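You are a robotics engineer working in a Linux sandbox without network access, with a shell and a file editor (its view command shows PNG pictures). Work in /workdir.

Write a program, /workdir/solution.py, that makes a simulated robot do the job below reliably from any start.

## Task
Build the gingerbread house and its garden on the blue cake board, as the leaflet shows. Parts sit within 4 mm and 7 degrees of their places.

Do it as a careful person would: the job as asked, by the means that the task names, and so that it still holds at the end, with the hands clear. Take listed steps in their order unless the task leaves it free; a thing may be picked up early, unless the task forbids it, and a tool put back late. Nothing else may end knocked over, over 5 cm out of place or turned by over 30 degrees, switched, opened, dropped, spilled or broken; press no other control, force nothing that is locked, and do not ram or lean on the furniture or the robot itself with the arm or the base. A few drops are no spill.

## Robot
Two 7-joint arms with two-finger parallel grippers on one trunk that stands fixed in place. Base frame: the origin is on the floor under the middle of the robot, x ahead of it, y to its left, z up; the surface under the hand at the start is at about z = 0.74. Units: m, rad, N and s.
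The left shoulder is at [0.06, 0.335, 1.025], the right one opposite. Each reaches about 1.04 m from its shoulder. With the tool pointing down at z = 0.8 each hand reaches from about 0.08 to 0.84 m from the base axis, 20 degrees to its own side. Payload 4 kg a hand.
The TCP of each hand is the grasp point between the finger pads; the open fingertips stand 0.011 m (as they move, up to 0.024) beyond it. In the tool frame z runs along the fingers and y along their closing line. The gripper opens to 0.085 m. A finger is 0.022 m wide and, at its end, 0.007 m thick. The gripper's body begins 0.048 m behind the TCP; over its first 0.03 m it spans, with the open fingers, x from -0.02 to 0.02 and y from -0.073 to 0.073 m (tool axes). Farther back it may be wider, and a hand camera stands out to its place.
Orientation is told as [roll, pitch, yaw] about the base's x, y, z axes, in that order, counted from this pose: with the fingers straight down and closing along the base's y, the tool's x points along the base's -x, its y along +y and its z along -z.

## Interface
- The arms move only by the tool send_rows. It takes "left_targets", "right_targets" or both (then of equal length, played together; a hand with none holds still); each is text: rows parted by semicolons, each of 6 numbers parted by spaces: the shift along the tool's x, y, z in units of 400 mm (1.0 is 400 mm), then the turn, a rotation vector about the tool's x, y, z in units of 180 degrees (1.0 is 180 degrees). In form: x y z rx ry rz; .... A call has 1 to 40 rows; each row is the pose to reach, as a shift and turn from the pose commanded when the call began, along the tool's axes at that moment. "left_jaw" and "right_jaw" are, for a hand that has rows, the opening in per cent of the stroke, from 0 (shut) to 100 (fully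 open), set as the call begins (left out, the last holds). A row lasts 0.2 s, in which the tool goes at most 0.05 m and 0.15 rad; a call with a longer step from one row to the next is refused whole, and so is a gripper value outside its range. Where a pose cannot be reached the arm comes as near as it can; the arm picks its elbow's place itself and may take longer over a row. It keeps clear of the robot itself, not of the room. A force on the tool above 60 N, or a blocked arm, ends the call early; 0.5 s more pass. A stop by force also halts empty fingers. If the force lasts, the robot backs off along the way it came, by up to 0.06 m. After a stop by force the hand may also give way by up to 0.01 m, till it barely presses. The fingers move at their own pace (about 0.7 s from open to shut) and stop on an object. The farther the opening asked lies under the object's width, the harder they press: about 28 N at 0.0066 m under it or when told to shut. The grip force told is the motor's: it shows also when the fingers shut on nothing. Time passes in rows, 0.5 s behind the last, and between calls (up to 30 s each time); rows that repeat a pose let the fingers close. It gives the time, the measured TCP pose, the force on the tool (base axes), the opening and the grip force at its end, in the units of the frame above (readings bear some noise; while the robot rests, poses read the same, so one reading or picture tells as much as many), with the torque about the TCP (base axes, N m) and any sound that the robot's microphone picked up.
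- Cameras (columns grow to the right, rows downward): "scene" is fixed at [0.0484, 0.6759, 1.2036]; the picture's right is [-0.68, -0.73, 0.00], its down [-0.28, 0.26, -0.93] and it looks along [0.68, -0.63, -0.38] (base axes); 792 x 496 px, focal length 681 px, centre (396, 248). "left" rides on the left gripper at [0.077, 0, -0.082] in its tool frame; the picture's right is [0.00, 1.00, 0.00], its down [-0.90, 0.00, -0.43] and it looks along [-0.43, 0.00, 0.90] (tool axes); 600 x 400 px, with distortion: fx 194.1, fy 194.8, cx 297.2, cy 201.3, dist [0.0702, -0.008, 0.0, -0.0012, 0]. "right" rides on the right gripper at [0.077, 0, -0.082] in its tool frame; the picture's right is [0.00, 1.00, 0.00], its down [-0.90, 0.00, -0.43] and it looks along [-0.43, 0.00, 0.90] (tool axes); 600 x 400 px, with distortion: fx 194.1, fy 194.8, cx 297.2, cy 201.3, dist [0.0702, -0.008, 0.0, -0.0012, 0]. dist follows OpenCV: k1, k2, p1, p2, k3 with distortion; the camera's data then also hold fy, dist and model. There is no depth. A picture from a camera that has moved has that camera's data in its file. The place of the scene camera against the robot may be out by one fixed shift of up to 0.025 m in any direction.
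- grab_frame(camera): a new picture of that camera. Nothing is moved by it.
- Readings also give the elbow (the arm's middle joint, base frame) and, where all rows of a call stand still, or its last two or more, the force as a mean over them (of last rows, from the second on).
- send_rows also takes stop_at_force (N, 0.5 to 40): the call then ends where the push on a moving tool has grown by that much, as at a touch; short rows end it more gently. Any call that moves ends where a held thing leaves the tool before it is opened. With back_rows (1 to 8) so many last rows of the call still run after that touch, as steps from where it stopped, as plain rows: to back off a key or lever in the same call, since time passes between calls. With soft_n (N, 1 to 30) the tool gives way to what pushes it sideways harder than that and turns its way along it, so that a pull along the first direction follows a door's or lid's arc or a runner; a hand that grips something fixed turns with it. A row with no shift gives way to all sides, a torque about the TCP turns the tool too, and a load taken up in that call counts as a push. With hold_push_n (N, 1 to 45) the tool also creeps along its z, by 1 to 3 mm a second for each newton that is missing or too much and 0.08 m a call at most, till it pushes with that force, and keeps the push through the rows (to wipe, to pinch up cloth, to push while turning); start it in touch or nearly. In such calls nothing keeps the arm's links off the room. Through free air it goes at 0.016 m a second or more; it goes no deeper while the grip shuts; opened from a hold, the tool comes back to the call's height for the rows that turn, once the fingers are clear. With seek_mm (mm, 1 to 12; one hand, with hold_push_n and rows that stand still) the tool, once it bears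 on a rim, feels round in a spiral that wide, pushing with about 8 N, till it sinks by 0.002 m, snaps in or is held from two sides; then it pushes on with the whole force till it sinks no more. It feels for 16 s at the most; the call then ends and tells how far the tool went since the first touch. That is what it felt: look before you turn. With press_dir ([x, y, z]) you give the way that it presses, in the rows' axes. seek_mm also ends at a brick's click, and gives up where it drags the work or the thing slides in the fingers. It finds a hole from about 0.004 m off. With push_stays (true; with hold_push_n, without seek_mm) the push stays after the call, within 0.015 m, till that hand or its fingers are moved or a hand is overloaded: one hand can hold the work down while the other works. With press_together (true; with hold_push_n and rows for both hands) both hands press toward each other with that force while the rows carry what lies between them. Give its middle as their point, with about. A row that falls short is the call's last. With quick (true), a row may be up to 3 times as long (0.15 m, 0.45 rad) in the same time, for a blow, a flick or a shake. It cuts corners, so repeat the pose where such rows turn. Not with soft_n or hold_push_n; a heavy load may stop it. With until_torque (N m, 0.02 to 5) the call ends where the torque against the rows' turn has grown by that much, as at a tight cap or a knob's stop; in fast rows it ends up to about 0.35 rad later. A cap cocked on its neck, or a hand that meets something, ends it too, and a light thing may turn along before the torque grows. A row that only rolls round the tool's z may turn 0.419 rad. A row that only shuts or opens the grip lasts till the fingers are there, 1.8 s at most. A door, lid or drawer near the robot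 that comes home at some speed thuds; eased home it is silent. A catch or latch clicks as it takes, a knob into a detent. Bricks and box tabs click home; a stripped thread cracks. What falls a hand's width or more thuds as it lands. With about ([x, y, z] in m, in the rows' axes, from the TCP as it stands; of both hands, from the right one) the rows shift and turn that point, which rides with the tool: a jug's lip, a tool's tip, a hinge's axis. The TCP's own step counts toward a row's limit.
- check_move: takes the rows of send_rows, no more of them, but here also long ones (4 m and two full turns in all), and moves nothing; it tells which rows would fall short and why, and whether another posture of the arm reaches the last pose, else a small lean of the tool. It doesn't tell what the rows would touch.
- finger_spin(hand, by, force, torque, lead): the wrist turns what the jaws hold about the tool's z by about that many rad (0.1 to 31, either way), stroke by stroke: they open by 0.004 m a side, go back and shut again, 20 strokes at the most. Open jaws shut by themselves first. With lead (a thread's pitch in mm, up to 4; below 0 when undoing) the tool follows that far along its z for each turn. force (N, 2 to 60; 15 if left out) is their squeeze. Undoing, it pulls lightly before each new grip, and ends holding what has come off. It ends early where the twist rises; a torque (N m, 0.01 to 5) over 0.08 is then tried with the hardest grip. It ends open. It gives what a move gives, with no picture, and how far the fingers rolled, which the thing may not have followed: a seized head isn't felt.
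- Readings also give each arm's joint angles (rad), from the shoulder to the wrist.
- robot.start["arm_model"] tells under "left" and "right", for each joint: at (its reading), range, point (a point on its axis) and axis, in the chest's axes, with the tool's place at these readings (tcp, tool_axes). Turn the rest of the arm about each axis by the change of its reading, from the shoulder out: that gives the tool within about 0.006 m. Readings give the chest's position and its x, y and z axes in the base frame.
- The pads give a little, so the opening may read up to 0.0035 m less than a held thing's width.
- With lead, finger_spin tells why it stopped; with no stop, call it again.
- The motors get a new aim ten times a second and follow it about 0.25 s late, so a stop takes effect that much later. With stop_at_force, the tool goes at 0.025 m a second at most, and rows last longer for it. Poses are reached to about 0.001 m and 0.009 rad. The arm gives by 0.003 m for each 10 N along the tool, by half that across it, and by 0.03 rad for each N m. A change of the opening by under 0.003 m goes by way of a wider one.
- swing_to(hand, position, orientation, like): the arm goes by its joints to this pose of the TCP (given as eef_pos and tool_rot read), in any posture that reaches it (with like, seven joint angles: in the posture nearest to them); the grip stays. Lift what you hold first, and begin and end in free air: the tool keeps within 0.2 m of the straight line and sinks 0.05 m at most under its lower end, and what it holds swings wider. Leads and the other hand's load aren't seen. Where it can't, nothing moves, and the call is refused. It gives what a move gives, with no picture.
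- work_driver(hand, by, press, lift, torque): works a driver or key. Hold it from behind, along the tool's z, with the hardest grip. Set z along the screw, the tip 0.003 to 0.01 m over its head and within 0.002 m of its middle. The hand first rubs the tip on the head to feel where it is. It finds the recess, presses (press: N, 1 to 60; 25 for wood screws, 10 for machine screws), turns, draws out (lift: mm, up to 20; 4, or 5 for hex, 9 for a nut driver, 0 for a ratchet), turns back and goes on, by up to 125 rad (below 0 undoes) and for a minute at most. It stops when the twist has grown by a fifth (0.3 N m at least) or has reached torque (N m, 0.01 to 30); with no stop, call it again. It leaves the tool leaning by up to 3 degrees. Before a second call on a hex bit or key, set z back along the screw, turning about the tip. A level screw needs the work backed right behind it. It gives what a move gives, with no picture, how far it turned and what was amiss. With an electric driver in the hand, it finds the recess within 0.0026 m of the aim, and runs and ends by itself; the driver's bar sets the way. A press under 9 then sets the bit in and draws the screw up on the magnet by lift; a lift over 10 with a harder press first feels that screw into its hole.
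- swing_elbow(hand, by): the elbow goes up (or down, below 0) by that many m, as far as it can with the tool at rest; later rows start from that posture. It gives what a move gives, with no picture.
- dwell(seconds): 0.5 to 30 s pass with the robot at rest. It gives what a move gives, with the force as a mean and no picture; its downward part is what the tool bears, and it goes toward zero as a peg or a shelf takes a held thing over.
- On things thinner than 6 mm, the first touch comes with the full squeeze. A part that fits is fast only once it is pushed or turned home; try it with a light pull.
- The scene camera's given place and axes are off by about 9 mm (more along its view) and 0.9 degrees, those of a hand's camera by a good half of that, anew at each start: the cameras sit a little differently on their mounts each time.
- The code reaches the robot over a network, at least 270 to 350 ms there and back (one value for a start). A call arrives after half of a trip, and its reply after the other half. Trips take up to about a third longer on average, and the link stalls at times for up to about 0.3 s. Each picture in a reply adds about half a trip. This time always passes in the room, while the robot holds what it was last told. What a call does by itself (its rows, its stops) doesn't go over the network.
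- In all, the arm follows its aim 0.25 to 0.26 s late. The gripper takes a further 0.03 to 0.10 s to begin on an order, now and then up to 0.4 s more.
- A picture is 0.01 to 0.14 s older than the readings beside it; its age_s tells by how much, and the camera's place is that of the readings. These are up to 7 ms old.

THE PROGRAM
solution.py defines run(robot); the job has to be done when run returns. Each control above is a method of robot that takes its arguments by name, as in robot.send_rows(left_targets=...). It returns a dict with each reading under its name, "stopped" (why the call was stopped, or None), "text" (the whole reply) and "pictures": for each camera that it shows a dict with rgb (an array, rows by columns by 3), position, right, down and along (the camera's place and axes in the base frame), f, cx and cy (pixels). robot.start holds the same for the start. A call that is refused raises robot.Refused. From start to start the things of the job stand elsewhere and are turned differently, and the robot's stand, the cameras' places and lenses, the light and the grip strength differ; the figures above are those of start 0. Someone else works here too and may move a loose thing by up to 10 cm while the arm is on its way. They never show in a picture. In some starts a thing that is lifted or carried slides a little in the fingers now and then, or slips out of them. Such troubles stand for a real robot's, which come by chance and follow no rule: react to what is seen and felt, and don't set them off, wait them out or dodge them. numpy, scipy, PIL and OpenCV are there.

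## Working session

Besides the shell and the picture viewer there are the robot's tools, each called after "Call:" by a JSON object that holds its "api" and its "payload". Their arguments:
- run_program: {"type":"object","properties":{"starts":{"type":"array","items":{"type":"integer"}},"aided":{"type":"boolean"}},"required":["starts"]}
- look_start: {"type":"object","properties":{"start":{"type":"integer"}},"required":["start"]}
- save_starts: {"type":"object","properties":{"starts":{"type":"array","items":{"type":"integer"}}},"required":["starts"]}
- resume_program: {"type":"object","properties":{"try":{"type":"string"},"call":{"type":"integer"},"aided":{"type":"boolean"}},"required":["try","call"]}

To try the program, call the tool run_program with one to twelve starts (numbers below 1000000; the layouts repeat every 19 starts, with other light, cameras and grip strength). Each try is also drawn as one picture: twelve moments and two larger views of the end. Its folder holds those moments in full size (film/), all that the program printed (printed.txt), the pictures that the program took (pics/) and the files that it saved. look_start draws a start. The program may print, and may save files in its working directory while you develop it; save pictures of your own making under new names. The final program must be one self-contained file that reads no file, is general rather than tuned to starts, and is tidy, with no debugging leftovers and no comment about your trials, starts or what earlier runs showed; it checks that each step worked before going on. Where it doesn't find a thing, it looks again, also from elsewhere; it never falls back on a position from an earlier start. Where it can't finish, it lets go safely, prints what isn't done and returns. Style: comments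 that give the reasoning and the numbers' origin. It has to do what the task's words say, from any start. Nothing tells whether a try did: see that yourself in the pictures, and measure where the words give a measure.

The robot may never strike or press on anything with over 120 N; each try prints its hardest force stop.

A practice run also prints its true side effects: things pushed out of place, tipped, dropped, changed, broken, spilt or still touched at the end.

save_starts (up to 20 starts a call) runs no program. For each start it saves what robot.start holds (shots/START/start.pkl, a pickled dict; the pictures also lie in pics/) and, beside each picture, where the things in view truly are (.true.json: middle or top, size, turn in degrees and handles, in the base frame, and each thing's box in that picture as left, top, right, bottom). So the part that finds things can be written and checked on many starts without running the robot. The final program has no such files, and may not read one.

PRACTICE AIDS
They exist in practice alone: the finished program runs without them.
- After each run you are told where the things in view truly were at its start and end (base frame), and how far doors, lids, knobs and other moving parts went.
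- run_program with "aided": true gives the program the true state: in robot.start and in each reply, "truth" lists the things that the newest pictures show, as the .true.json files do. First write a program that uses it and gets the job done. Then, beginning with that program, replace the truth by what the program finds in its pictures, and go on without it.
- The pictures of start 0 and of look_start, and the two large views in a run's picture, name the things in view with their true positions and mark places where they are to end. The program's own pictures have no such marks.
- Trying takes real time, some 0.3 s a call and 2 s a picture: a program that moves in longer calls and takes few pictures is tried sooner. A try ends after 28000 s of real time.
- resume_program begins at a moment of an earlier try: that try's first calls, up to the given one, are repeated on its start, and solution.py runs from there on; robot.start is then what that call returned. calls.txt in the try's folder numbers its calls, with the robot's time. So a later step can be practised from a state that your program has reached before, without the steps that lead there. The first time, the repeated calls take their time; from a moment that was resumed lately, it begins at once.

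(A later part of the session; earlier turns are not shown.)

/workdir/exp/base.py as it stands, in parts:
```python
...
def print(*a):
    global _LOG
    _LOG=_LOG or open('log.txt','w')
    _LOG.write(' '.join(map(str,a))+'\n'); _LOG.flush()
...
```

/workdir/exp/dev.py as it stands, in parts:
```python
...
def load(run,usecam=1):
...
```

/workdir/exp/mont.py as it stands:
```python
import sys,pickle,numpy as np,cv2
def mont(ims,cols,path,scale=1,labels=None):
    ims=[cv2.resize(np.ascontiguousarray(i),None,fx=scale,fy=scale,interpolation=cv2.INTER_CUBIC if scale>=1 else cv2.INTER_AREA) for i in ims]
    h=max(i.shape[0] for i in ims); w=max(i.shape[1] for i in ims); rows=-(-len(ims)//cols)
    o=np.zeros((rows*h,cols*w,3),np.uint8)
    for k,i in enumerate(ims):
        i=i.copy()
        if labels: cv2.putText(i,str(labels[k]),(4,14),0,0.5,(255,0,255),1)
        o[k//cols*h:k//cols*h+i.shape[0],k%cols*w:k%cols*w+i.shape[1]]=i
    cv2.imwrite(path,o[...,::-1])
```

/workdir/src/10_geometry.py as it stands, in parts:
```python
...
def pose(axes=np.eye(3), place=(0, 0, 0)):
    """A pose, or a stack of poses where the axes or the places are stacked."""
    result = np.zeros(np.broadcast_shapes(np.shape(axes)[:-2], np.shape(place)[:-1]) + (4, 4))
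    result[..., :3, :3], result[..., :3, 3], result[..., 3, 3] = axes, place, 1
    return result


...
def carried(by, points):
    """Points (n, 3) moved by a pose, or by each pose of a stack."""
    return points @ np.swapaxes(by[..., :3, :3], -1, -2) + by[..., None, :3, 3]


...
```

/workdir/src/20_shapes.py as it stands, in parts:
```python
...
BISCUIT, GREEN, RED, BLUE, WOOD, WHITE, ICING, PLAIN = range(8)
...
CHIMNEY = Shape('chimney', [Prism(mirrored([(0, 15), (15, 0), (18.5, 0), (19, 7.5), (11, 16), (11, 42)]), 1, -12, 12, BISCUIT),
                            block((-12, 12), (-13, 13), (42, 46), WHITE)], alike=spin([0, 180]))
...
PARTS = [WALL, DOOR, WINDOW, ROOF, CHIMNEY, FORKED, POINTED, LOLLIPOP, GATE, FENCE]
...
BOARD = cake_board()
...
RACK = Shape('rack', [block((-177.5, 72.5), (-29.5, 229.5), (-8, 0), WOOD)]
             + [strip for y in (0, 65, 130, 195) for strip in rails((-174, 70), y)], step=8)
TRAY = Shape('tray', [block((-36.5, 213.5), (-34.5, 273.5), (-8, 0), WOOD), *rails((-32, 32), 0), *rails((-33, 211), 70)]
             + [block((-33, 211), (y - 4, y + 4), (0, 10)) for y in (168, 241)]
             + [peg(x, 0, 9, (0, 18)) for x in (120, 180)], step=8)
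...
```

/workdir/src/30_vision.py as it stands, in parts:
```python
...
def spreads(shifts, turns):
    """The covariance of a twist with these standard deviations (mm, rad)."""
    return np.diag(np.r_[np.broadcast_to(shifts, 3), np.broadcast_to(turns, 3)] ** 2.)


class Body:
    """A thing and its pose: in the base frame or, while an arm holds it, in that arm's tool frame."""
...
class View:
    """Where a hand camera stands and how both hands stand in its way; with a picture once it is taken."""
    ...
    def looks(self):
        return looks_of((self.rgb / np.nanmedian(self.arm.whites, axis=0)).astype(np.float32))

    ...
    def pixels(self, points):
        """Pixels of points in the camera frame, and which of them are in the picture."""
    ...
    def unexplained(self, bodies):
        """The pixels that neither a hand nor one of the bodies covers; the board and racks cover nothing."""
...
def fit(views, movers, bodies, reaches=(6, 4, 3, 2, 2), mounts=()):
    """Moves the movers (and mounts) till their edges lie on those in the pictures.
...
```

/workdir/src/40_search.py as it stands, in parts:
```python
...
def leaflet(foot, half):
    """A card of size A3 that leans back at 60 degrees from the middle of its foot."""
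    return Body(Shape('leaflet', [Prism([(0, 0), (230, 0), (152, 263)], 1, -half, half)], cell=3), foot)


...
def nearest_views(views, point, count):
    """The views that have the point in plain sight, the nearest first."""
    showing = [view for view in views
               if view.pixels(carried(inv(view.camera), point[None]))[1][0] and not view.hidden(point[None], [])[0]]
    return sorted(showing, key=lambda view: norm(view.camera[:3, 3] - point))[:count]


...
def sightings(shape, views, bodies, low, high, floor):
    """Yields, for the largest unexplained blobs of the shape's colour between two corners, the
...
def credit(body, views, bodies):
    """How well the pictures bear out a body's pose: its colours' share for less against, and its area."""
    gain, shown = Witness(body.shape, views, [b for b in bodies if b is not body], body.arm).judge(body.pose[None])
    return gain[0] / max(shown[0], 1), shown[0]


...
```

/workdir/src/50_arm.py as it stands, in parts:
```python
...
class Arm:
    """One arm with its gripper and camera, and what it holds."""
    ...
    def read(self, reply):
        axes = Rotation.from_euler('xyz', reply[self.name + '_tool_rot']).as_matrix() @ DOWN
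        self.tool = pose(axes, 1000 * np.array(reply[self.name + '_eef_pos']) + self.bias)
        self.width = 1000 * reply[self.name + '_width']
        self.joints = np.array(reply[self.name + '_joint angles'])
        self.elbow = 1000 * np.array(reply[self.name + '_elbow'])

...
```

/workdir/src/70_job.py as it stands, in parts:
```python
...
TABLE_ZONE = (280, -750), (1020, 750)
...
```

```bash
cd /workdir && cat exp/hooks.py exp/r1.py build.py exp/dev.py exp/lay.py; ls runs; nproc; free -m
```

```text
# ---- practice hooks
import time, pickle, os, traceback, resource, functools
np.set_printoptions(suppress=True,linewidth=220,precision=2)
_F=None; _T0=time.time(); _N=[0,0,0.]; _STORE={}
def log(*a):
    global _F
    _F=_F or open('log.txt','w')
    _F.write('[%d r%.0f c%.0f s%.0f] '%(_N[0],time.time()-_T0,time.process_time(),_N[2])+' '.join(map(str,a))+'\n'); _F.flush()
def ps(m): return '%s z%s x%s'%(m[:3,3].round(1),m[:3,2],m[:3,0])
class Spy:
    def __init__(s,r): s.r=r; s.start=r.start; s.Refused=r.Refused
    def __getattr__(s,n):
        def f(**k):
            r=getattr(s.r,n)(**k); _N[0]+=1; _N[2]=r.get('time',_N[2])
            h=k.get('hand') or k.get('camera') or ('left' if 'left_targets' in k else 'right')
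            if n=='grab_frame': _STORE['truth']=r.get('truth')
            elif n=='check_move':
                if str(r.get(h+' hand would fall short')).startswith('row') or _N[0]<6: log('   check',r['text'])
            else: log('   .',n,h,str(k.get(h+'_targets','')).count(';')+1,{a:b for a,b in k.items() if 'targets' not in a and a!='hand'} or '',np.array(r[h+'_eef_pos'])*1000,'q',np.array(r[h+'_joint angles']),'F',r[h+'_ft_force'],'w',r[h+'_width'],(r['stopped'] or '')[-150:],r.get('sound') or r.get('sounds') or '')
            return r
        return f
_pic=Arm.picture
def _picture(s):
    v=_pic(s); v.n=_N[1]; _N[1]+=1
    pickle.dump(dict(arm=s.name,tools={a.name:t for a,t in v.tools.items()},widths={a.name:a.width for a in v.tools},rgb=v.rgb,mounts={a.name:a.mount.pose for a in v.tools},white=np.nanmedian(s.whites,axis=0),truth=_STORE.get('truth'),
        bodies=snap()),open('v%03d.pkl'%v.n,'wb'))
    log('  pic',v.n,s.name); return v
Arm.picture=_picture
def snap():
    j=_STORE['job']; return [(b.shape.name,b.pose,b.arm and b.arm.name,b.shape.box) for b in j.bodies]
def begin(robot,cls):
    j=_STORE['job']=cls(Spy(robot)); pickle.dump({h:{k:(v if k!='rgb' else v*0) for k,v in robot.start['pictures'][h].items()} for h in('left','right')},open('lens.pkl','wb'))
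    log('host',os.uname().nodename,os.cpu_count()); return j
def finish():
    log('end; memory MB',resource.getrusage(0).ru_maxrss//1024); pickle.dump(dict(bodies=snap(),table=_STORE['job'].table,mounts={a.name:a.mount.pose for a in _STORE['job'].arms}),open('end.pkl','wb'))
def wrap(cls,name,show=lambda a,r:''):
    f=getattr(cls,name) if cls else globals()[name]
    def g(*a,**k):
        t=time.process_time()
        try: r=f(*a,**k)
        except Trouble as e: log(name,'TROUBLE',e); raise
        m=show(a,r)
        if m is not None: log(name,m,'(%.1fs)'%(time.process_time()-t))
        return r
    setattr(cls,name,g) if cls else globals().__setitem__(name,g)
wrap(None,'search',lambda a,r:(a[0].name,r and (ps(r.pose),np.array(r.note))))
wrap(None,'search_base',lambda a,r:(a[0].name,r and (ps(r.pose),np.array(r.note))))
wrap(None,'find_leaflet',lambda a,r:(len(a[0]),r and (ps(r.pose),r.shape.box[1,1])))
wrap(Scene,'calibrate',lambda a,r:(r,ps(a[0].board.pose),[twist(inv(MOUNT)@x.mount.pose)*np.repeat((1,1000),3) for x in a[0].arms]))
wrap(Arm,'route',lambda a,r:(a[0].name,r and [len(l) for l in r],ps(a[1])))
def run(robot):
    j=begin(robot,Scene)
    try:
        j.explore()
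        pickle.dump(snap(),open('world.pkl','wb'))
    except Exception: log(traceback.format_exc())
    finish()
import glob,sys
s=''.join(open(f).read() for f in sorted(glob.glob('/workdir/src/*.py')))
for f in sys.argv[1:]: s+='\n\n'+open(f).read()
compile(s,'solution.py','exec'); open('/workdir/solution.py','w').write(s); print(len(s.splitlines()),'lines')
"""offline helpers: loads src/*.py into this namespace"""
import glob,pickle,sys,time,os
for f in sorted(glob.glob('/workdir/src/*.py')): exec(compile(open(f).read(),f,'exec'))
sys.path.insert(0,'/workdir/exp')
from mont import mont
np.set_printoptions(suppress=True,linewidth=200,precision=2)
class FakeArm:
    def __init__(s,name,lens): s.name=name; s.lens=lens; s.whites=[]; s.mount=Body(None,MOUNT,spreads((6,6,9),.012)); s.side=1 if name=='left' else -1
def tool_of(l,h): return pose(Rotation.from_euler('xyz',l[h+'_tool_rot']).as_matrix()@np.diag([-1,1,-1]),np.array(l[h+'_eef_pos'])*1000)
def load(run,usecam=1):
    L=pickle.load(open(f'/workdir/runs/{run}/log.pkl','rb'))
    A={h:FakeArm(h,L['start']['pictures'][h]) for h in('left','right')}
    V=[]
    for l in L['log']:
        if l['cam']=='scene': continue
        p=l['reply']['pictures'][l['cam']]; tools={A[h]:tool_of(l['last'],h) for h in A}
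        c=pose(np.array([p['right'],p['down'],p['along']]).T,np.array(p['position'])*1000)@inv(MOUNT)
        if usecam==1: tools[A[l['cam']]]=c
        if usecam==2: tools[A[l['cam']]][:3,:3]=c[:3,:3]
        v=View(A[l['cam']],tools,{A[h]:l['last'][h+'_width']*1000 for h in A},p['rgb']); v.arm.whites.append(white_of(v.rgb)); v.tag=l['tag']; v.given=c; V.append(v)
    return A,V,L['start']['truth']
def draw(v,movers,bodies=(),scale=3,crop=True,reach=2,pad=15):
    im=cv2.resize(v.rgb,None,fx=scale,fy=scale,interpolation=cv2.INTER_CUBIC); allp=[]
    for b in movers:
        P,O,K=v.outline(b,list({*bodies,*movers}))
        if not len(P): continue
        px,w,_,_=v.slopes(b,P,O); off,cl=v.offsets(px,w,K,reach); allp.append(px)
        for p,o,c,wi in zip(px,off,cl,w):
            q=tuple(np.round((p+.5)*scale-.5).astype(int).tolist())
            cv2.circle(im,q,1,(0,255,0) if c>.3 and abs(o)<1 else (0,255,255) if c>.3 else (255,0,255),-1)
    if crop and allp:
        a=np.vstack(allp); lo=np.maximum(a.min(0)-pad,0).astype(int)*scale; hi=(a.max(0)+pad).astype(int)*scale; im=im[lo[1]:hi[1],lo[0]:hi[0]]
    return im
def fitto(im,w,h):
    s=min(w/im.shape[1],h/im.shape[0]); return cv2.resize(im,None,fx=s,fy=s,interpolation=cv2.INTER_AREA if s<1 else cv2.INTER_CUBIC)
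def ortho(v,at,ur,vr,res,step=10):
    U,W=np.meshgrid(np.arange(*ur,res),np.arange(vr[1],vr[0],-res))
    uv=v.pixels(carried(inv(v.camera)@at,np.stack([U,W,0*U],-1)))[0].astype(np.float32)
    im=cv2.remap(v.rgb,uv[...,0],uv[...,1],cv2.INTER_CUBIC)
    for a in range(-(-ur[0]//step)*step,ur[1],step):
        x=round((a-ur[0])/res)
        if a%(2*step)==0: cv2.putText(im,str(a),(x-10,10),0,.35,(0,0,255),1)
        for b in range(-(-vr[0]//step)*step,vr[1],step):
            y=round((vr[1]-b)/res); cv2.circle(im,(x,y),1,(255,0,255) if (a%50 or b%50) else (0,255,0),-1)
    for b in range(-(-vr[0]//(2*step))*2*step,vr[1],2*step): cv2.putText(im,str(b),(0,round((vr[1]-b)/res)+4),0,.35,(0,0,255),1)
    return im
def tpose(t): return shift(np.array(t['centre'])*1000)@spin(t['yaw'])
def cal(run):
    A,V,T=load(run); bp,M=pickle.load(open('/workdir/tmp/cal.pkl','rb'))[run,1]
    for h in A: A[h].mount.pose=M[h]
    return A,V,T,Body(BOARD,bp)
def resid(v,b,bodies=(),reach=2):
    P,O,K=v.outline(b,list({*bodies,b}))
    if not len(P): return np.zeros((0,9))
    px,w,J,_=v.slopes(b,P,O); off,cl=v.offsets(px,w,K,reach); sc=norm(J[:,:3],axis=1)
    return np.c_[P,O,K,off/sc,sc][(cl>.3)&(np.abs(off)<1.6)]
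SH={'gingerbread wall':WALL,'gingerbread door gable':DOOR,'gingerbread window gable':WINDOW,'forked tree half':FORKED,'pointed tree half':POINTED,'gingerbread fence':FENCE,'gingerbread gate':GATE}
def plates(T): return [Body(SH[t['name']],tpose(t)@shift((0,0,-SH[t['name']].box[1,2]/2)),spreads(3,.03)) for t in T if t['name'] in SH]
def racks(T):
    w=sorted([t for t in T if t['name']=='gingerbread wall'],key=lambda t:t['centre'][0])[0]; g=[t for t in T if 'gate' in t['name']][0]
    return [Body(RACK,tpose(w)@shift((0,0,-28))),Body(TRAY,tpose(g)@shift((0,0,-22.5)))]
import json,glob,numpy as np,cv2
def things(s):
    T={}
    for f in sorted(glob.glob(f'/workdir/shots/{s}/pics/*.true.json')):
        for t in json.load(open(f))['things']:
            T[(t['name'],tuple(t['centre']))]=t
    return list(T.values())
if __name__=='__main__':
    ims=[]
    for s in range(19):
        im=np.full((300,460,3),255,np.uint8)
        def P(x,y): return (int(240-y*370),int(400-x*370))
        for sh in (.335,-.335): cv2.circle(im,P(.06,sh),int(.73*370),(200,200,255),1)
        for t in things(s):
            c=t['centre'];a=np.radians(t['yaw']);u=np.array([np.cos(a),np.sin(a)]);v=np.array([-u[1],u[0]]);w,h=t['size'][0]/2,t['size'][1]/2
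            col=(200,100,0) if 'board' in t['name'] else (0,0,255) if 'lolli' in t['name'] else (0,150,0) if 'tree' in t['name'] else (255,0,255) if 'chim' in t['name'] else (150,150,150) if 'rack' in t['name'] else (0,80,150)
            cv2.polylines(im,[np.array([P(*(c[:2]+u*w*i+v*h*j)) for i,j in((1,1),(1,-1),(-1,-1),(-1,1))])],1,col,1)
            if 'board' in t['name']: cv2.line(im,P(*(c[:2]-v*.08-u*.13)),P(*(c[:2]-v*.08+u*.13)),(0,0,0),2)
        cv2.putText(im,str(s),(5,20),0,.7,(0,0,0),2); cv2.rectangle(im,(0,0),(459,299),(0,0,0)); ims.append(im)
    ims.append(ims[0]*0)
    cv2.imwrite('/workdir/tmp/a.png',np.vstack([np.hstack(ims[i:i+4]) for i in range(0,20,4)]))
002_start1
003_start4
004_start4
005_start1
005_start13
005_start17
006_start13
006_start4
007_start1
007_start13
007_start16
007_start17
007_start2
007_start3
007_start6
007_start7
008_start0
008_start10
008_start17
008_start2
009_start0
009_start10
2
               total        used        free      shared  buff/cache   available
Mem:            3987         275        3771          13         128        3712
Swap:              0           0           0
```

```bash
cd /workdir && ls start0/pics shots/0/pics runs/009_start0 | head -80; python exp/lay.py; grep -v '   \. ' runs/009_start0/log.txt | grep -v route | cut -c1-260 | tail -30
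```

```text
runs/009_start0:
calls.txt
end.pkl
film
film.png
lens.pkl
log.txt
pics
printed.txt
solution.py
v000.pkl
v001.pkl
v002.pkl
v003.pkl
v004.pkl
v005.pkl
v006.pkl
v007.pkl
v008.pkl
v009.pkl
v010.pkl
v011.pkl
v012.pkl
v013.pkl
v014.pkl
v015.pkl
v016.pkl
v017.pkl
v018.pkl
v019.pkl
v020.pkl
v021.pkl
world.pkl

shots/0/pics:
000_left.json
000_left.png
000_left.true.json
000_right.json
000_right.png
000_right.true.json
000_scene.json
000_scene.png
000_scene.true.json

start0/pics:
000_left.json
000_left.png
000_right.json
000_right.png
000_scene.json
000_scene.png
[23 r28 c1 s31]   pic 3 left
[26 r32 c1 s35]   pic 4 left
[29 r37 c1 s40]   pic 5 left
[32 r41 c1 s43]   pic 6 left
[41 r51 c1 s56]   pic 7 right
[44 r56 c1 s59]   pic 8 right
[47 r60 c1 s63]   pic 9 right
[52 r66 c1 s70]   pic 10 right
[55 r71 c1 s75]   pic 11 right
[58 r75 c2 s80]   pic 12 right
[61 r79 c2 s83]   pic 13 right
[61 r82 c5 s83] search_base ('cake board', ('[687.7  48.2 751.7] z[ 0. -0.  1.] x[ 0.11 -0.99 -0.  ]', array([0.83, 0.62, 0.  ]))) (3.6s)
[65 r90 c5 s92]   pic 14 right
[70 r97 c5 s100]   pic 15 right
[77 r106 c6 s110]   pic 16 right
[83 r113 c6 s118]   pic 17 right
[92 r123 c6 s131]   pic 18 left
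[99 r132 c6 s141]   pic 19 left
[110 r145 c6 s157]   pic 20 left
[116 r153 c6 s166]   pic 21 left
[116 r156 c9 s166] calibrate (np.True_, '[682.6  52.4 751.6] z[-0.  0.  1.] x[ 0.1  -0.99  0.  ]', [array([-2.99, -0.39,  9.79, -2.87,  1.78, -0.02]), array([ 2.53,  2.8 ,  2.84, -4.87, -4.53,  0.52])]) (2.6s)
[116 r158 c11 s166] find_leaflet (8, ('[913.1  34.5 739.1] z[0. 0. 1.] x[0.98 0.19 0.  ]', np.float64(227.2771288709563))) (2.5s)
[116 r167 c19 s166] search_base ('rack', ('[597.6 312.6 746.4] z[-0.  0.  1.] x[-0.04 -1.   -0.  ]', array([0.79, 0.84, 0.46]))) (8.0s)
[116 r173 c25 s166] search_base ('tray', ('[ 552.  -238.6  747.7] z[-0.  0.  1.] x[ 0.02 -1.    0.  ]', array([0.73, 0.82, 0.65]))) (6.0s)
[116 r182 c34 s166] search ('roof panel', ('[ 711.9 -384.6  760.2] z[ 0.32 -0.95  0.05] x[0.93 0.32 0.16]', array([    0.85,     0.75, 12282.19]))) (9.0s)
[116 r189 c41 s166] search ('roof panel', ('[ 779.2 -235.3  760.8] z[ 0.97 -0.23 -0.  ] x[ 0.23  0.97 -0.01]', array([    0.88,     0.71, 10269.36]))) (7.4s)
[116 r193 c45 s166] search ('lollipop', ('[ 558.4 -312.3  751.5] z[-0.98  0.18 -0.  ] x[-0.02 -0.1  -0.99]', array([  0.91,   0.72, 931.16]))) (3.5s)
[116 r195 c47 s166] search ('lollipop', ('[ 478.3 -422.2  746.1] z[0.43 0.89 0.12] x[ 0.13  0.07 -0.99]', array([  0.89,   0.63, 847.55]))) (2.1s)
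[116 r202 c55 s166] search ('chimney', None) (7.9s)
[116 r202 c55 s166] end; memory MB 349
```

View /workdir/start0/pics/000_scene.png

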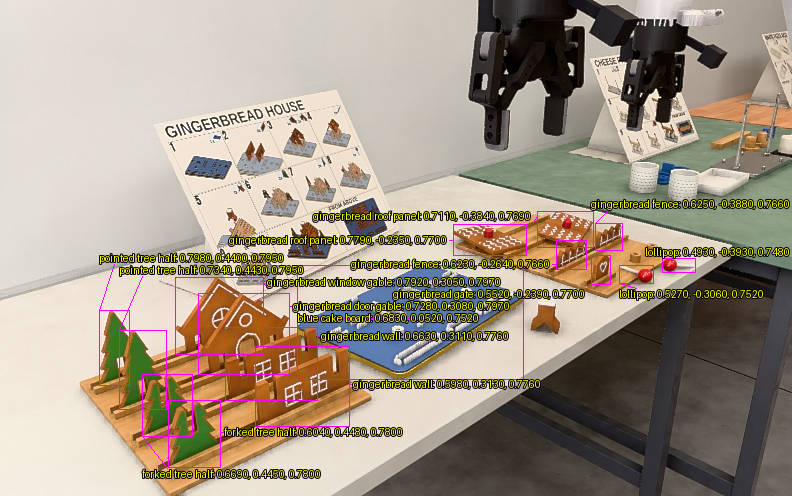

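```bash
cd /workdir && cat >> exp/dev.py <<'EOF'
NAMED={s.name:s for s in PARTS+[BOARD,RACK,TRAY]}
class FakeRobot:
    def __init__(s,lens):
        s.start={'pictures':lens,'chest position':[0,0,1.025]}
        for h,sd in(('left',1),('right',-1)):
            s.start.update({h+'_tool_rot':[0,0,0],h+'_eef_pos':[.4,.47*sd,1.],h+'_width':.085,h+'_joint angles':[0]*7,h+'_elbow':[0,0,0]})
def bodies_of(snap,A):
    out=[]
    for name,at,arm,box in snap:
        if name=='leaflet': b=leaflet(at,box[1,1])
        elif name in NAMED: b=Body(NAMED[name],at,spreads(3,.03))
        else: continue
        b.arm=A.get(arm); out.append(b)
    return out
def vload(run,which=None):
    d=glob.glob(f'/workdir/runs/{run}')[0]; R=FakeRobot(pickle.load(open(d+'/lens.pkl','rb')))
    A={h:Arm(R,h) for h in('left','right')}; A['left'].other=A['right']; A['right'].other=A['left']
    F=sorted(glob.glob(d+'/v[0-9]*.pkl')); V={}
    last=pickle.load(open(F[-1],'rb')); mounts=pickle.load(open(d+'/end.pkl','rb'))['mounts'] if os.path.exists(d+'/end.pkl') else last['mounts']
    for h in A: A[h].mount.pose=mounts[h]
    for f in F:
        n=int(os.path.basename(f)[1:-4])
        if which is not None and n not in which: continue
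        p=pickle.load(open(f,'rb')); v=View(A[p['arm']],{A[h]:t for h,t in p['tools'].items()},{A[h]:w for h,w in p['widths'].items()},p['rgb'])
        v.arm.whites.append(p['white']); v.n=n; v.truth=p['truth']; v.bodies=bodies_of(p['bodies'],A); V[n]=v
    return A,V
def wload(run,A,name='end.pkl'):
    p=pickle.load(open(f'/workdir/runs/{run}/{name}','rb')); return bodies_of(p['bodies'] if isinstance(p,dict) else p,A)
EOF
cat > exp/s3.py <<'EOF'
exec(open('exp/dev.py').read())
A,V=vload('009_start0'); B=wload('009_start0',A); V=list(V.values())
p=np.array([527,-53,763.])
near=nearest_views(V[:14],p,8); print([v.n for v in near])
ims=[]
for v in near+nearest_views(V[14:],p,8):
    u=v.pixels(carried(inv(v.camera),p[None]))[0][0].astype(int)
    pad=lambda im:cv2.copyMakeBorder(im,30,30,30,30,0)[u[1]:u[1]+60,u[0]:u[0]+60]
    lk=np.dstack([v.looks[BISCUIT],v.looks[WOOD],v.looks[WHITE]])*v.unexplained(B)[...,None]
    ims.append(cv2.resize(np.vstack([pad(v.rgb),pad(lk.astype(np.uint8))]),None,fx=3,fy=3,interpolation=0))
cv2.imwrite('tmp/a.png',np.hstack(ims[:9])[...,::-1])
t=time.time()
for poses,near in sightings(CHIMNEY,V[:14],B,(*TABLE_ZONE[0],743),(*TABLE_ZONE[1],789),739):
    print(poses[0][:3,3],poses[0][:3,2],[v.n for v in near],time.time()-t)
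    for at in poses[:3]:
        b=Body(CHIMNEY,at,spreads(4,.1)); print('   ',fit(near,[b],B,(5,4,3,2)),credit(b,near,B),b.pose[:3,3],b.pose[:3,2])
EOF
python exp/s3.py
```

```text
[13, 6, 7, 12, 11, 10, 4, 3]
[526.45 -53.06 739.78] [ 0.   -0.01  1.  ] [13, 6, 7, 12, 11] 2.573878765106201
    [(np.float64(446.0), np.float64(0.6591928251121076))] (np.float64(0.30650838333503555), np.float64(1734.0198230938258)) [526.85 -53.62 739.39] [0.   0.01 1.  ]
    [(np.float64(446.0), np.float64(0.6524663677130045))] (np.float64(0.3055994647380039), np.float64(1733.7063316718131)) [526.86 -53.6  739.36] [-0.    0.01  1.  ]
    [(np.float64(446.0), np.float64(0.6547085201793722))] (np.float64(0.30639688863329373), np.float64(1733.890282757819)) [526.85 -53.61 739.38] [-0.    0.01  1.  ]
[598.93 370.66 765.95] [ 0.03 -1.    0.09] [1, 5, 2, 3, 4] 5.623651742935181
    [(np.float64(313.0), np.float64(0.30990415335463256))] (np.float64(-0.8733657292843103), np.float64(457.7989518077264)) [598.48 373.64 781.  ] [-0.05 -1.    0.  ]
    [(np.float64(321.0), np.float64(0.19937694704049844))] (np.float64(-0.7333096700752306), np.float64(415.8710048672356)) [598.07 356.24 756.72] [-0.05 -0.31  0.95]
    [(np.float64(329.0), np.float64(0.21580547112462006))] (np.float64(-0.8252691311564087), np.float64(488.43956403841213)) [598.73 336.42 757.43] [-0.01 -0.02  1.  ]
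[ 624.79 -244.42  740.37] [-0.11  0.07  0.99] [8, 12, 10, 7, 11] 7.642674684524536
    [(np.float64(312.0), np.float64(0.10897435897435898))] (np.float64(-0.900862090338006), np.float64(633.1485127959824)) [ 626.81 -248.8   738.74] [-0.13  0.13  0.98]
    [(np.float64(210.0), np.float64(0.1))] (np.float64(-0.923419051489166), np.float64(597.3560163609264)) [ 624.02 -263.93  727.9 ] [-0.02  0.01  1.  ]
    [(np.float64(213.0), np.float64(0.15023474178403756))] (np.float64(-0.9505495114500396), np.float64(606.2739735848297)) [ 635.13 -225.55  753.45] [-0.27 -0.96 -0.06]
[606.34 450.24 765.96] [-0.29 -0.02  0.96] [3, 4, 2, 1, 0] 9.436971664428711
    [(np.float64(335.0), np.float64(0.14626865671641792))] (np.float64(-0.22714023430111452), np.float64(546.7875873164112)) [606.06 449.59 774.2 ] [-0.34 -0.07  0.94]
    [(np.float64(373.0), np.float64(0.0777479892761394))] (np.float64(-0.34161438382776194), np.float64(585.3807698977416)) [611.89 454.34 761.34] [-0.57  0.02  0.82]
    [(np.float64(340.0), np.float64(0.1264705882352941))] (np.float64(-0.20370358934517802), np.float64(516.3446893928021)) [606.83 449.03 772.68] [-0.4  -0.05  0.91]
```

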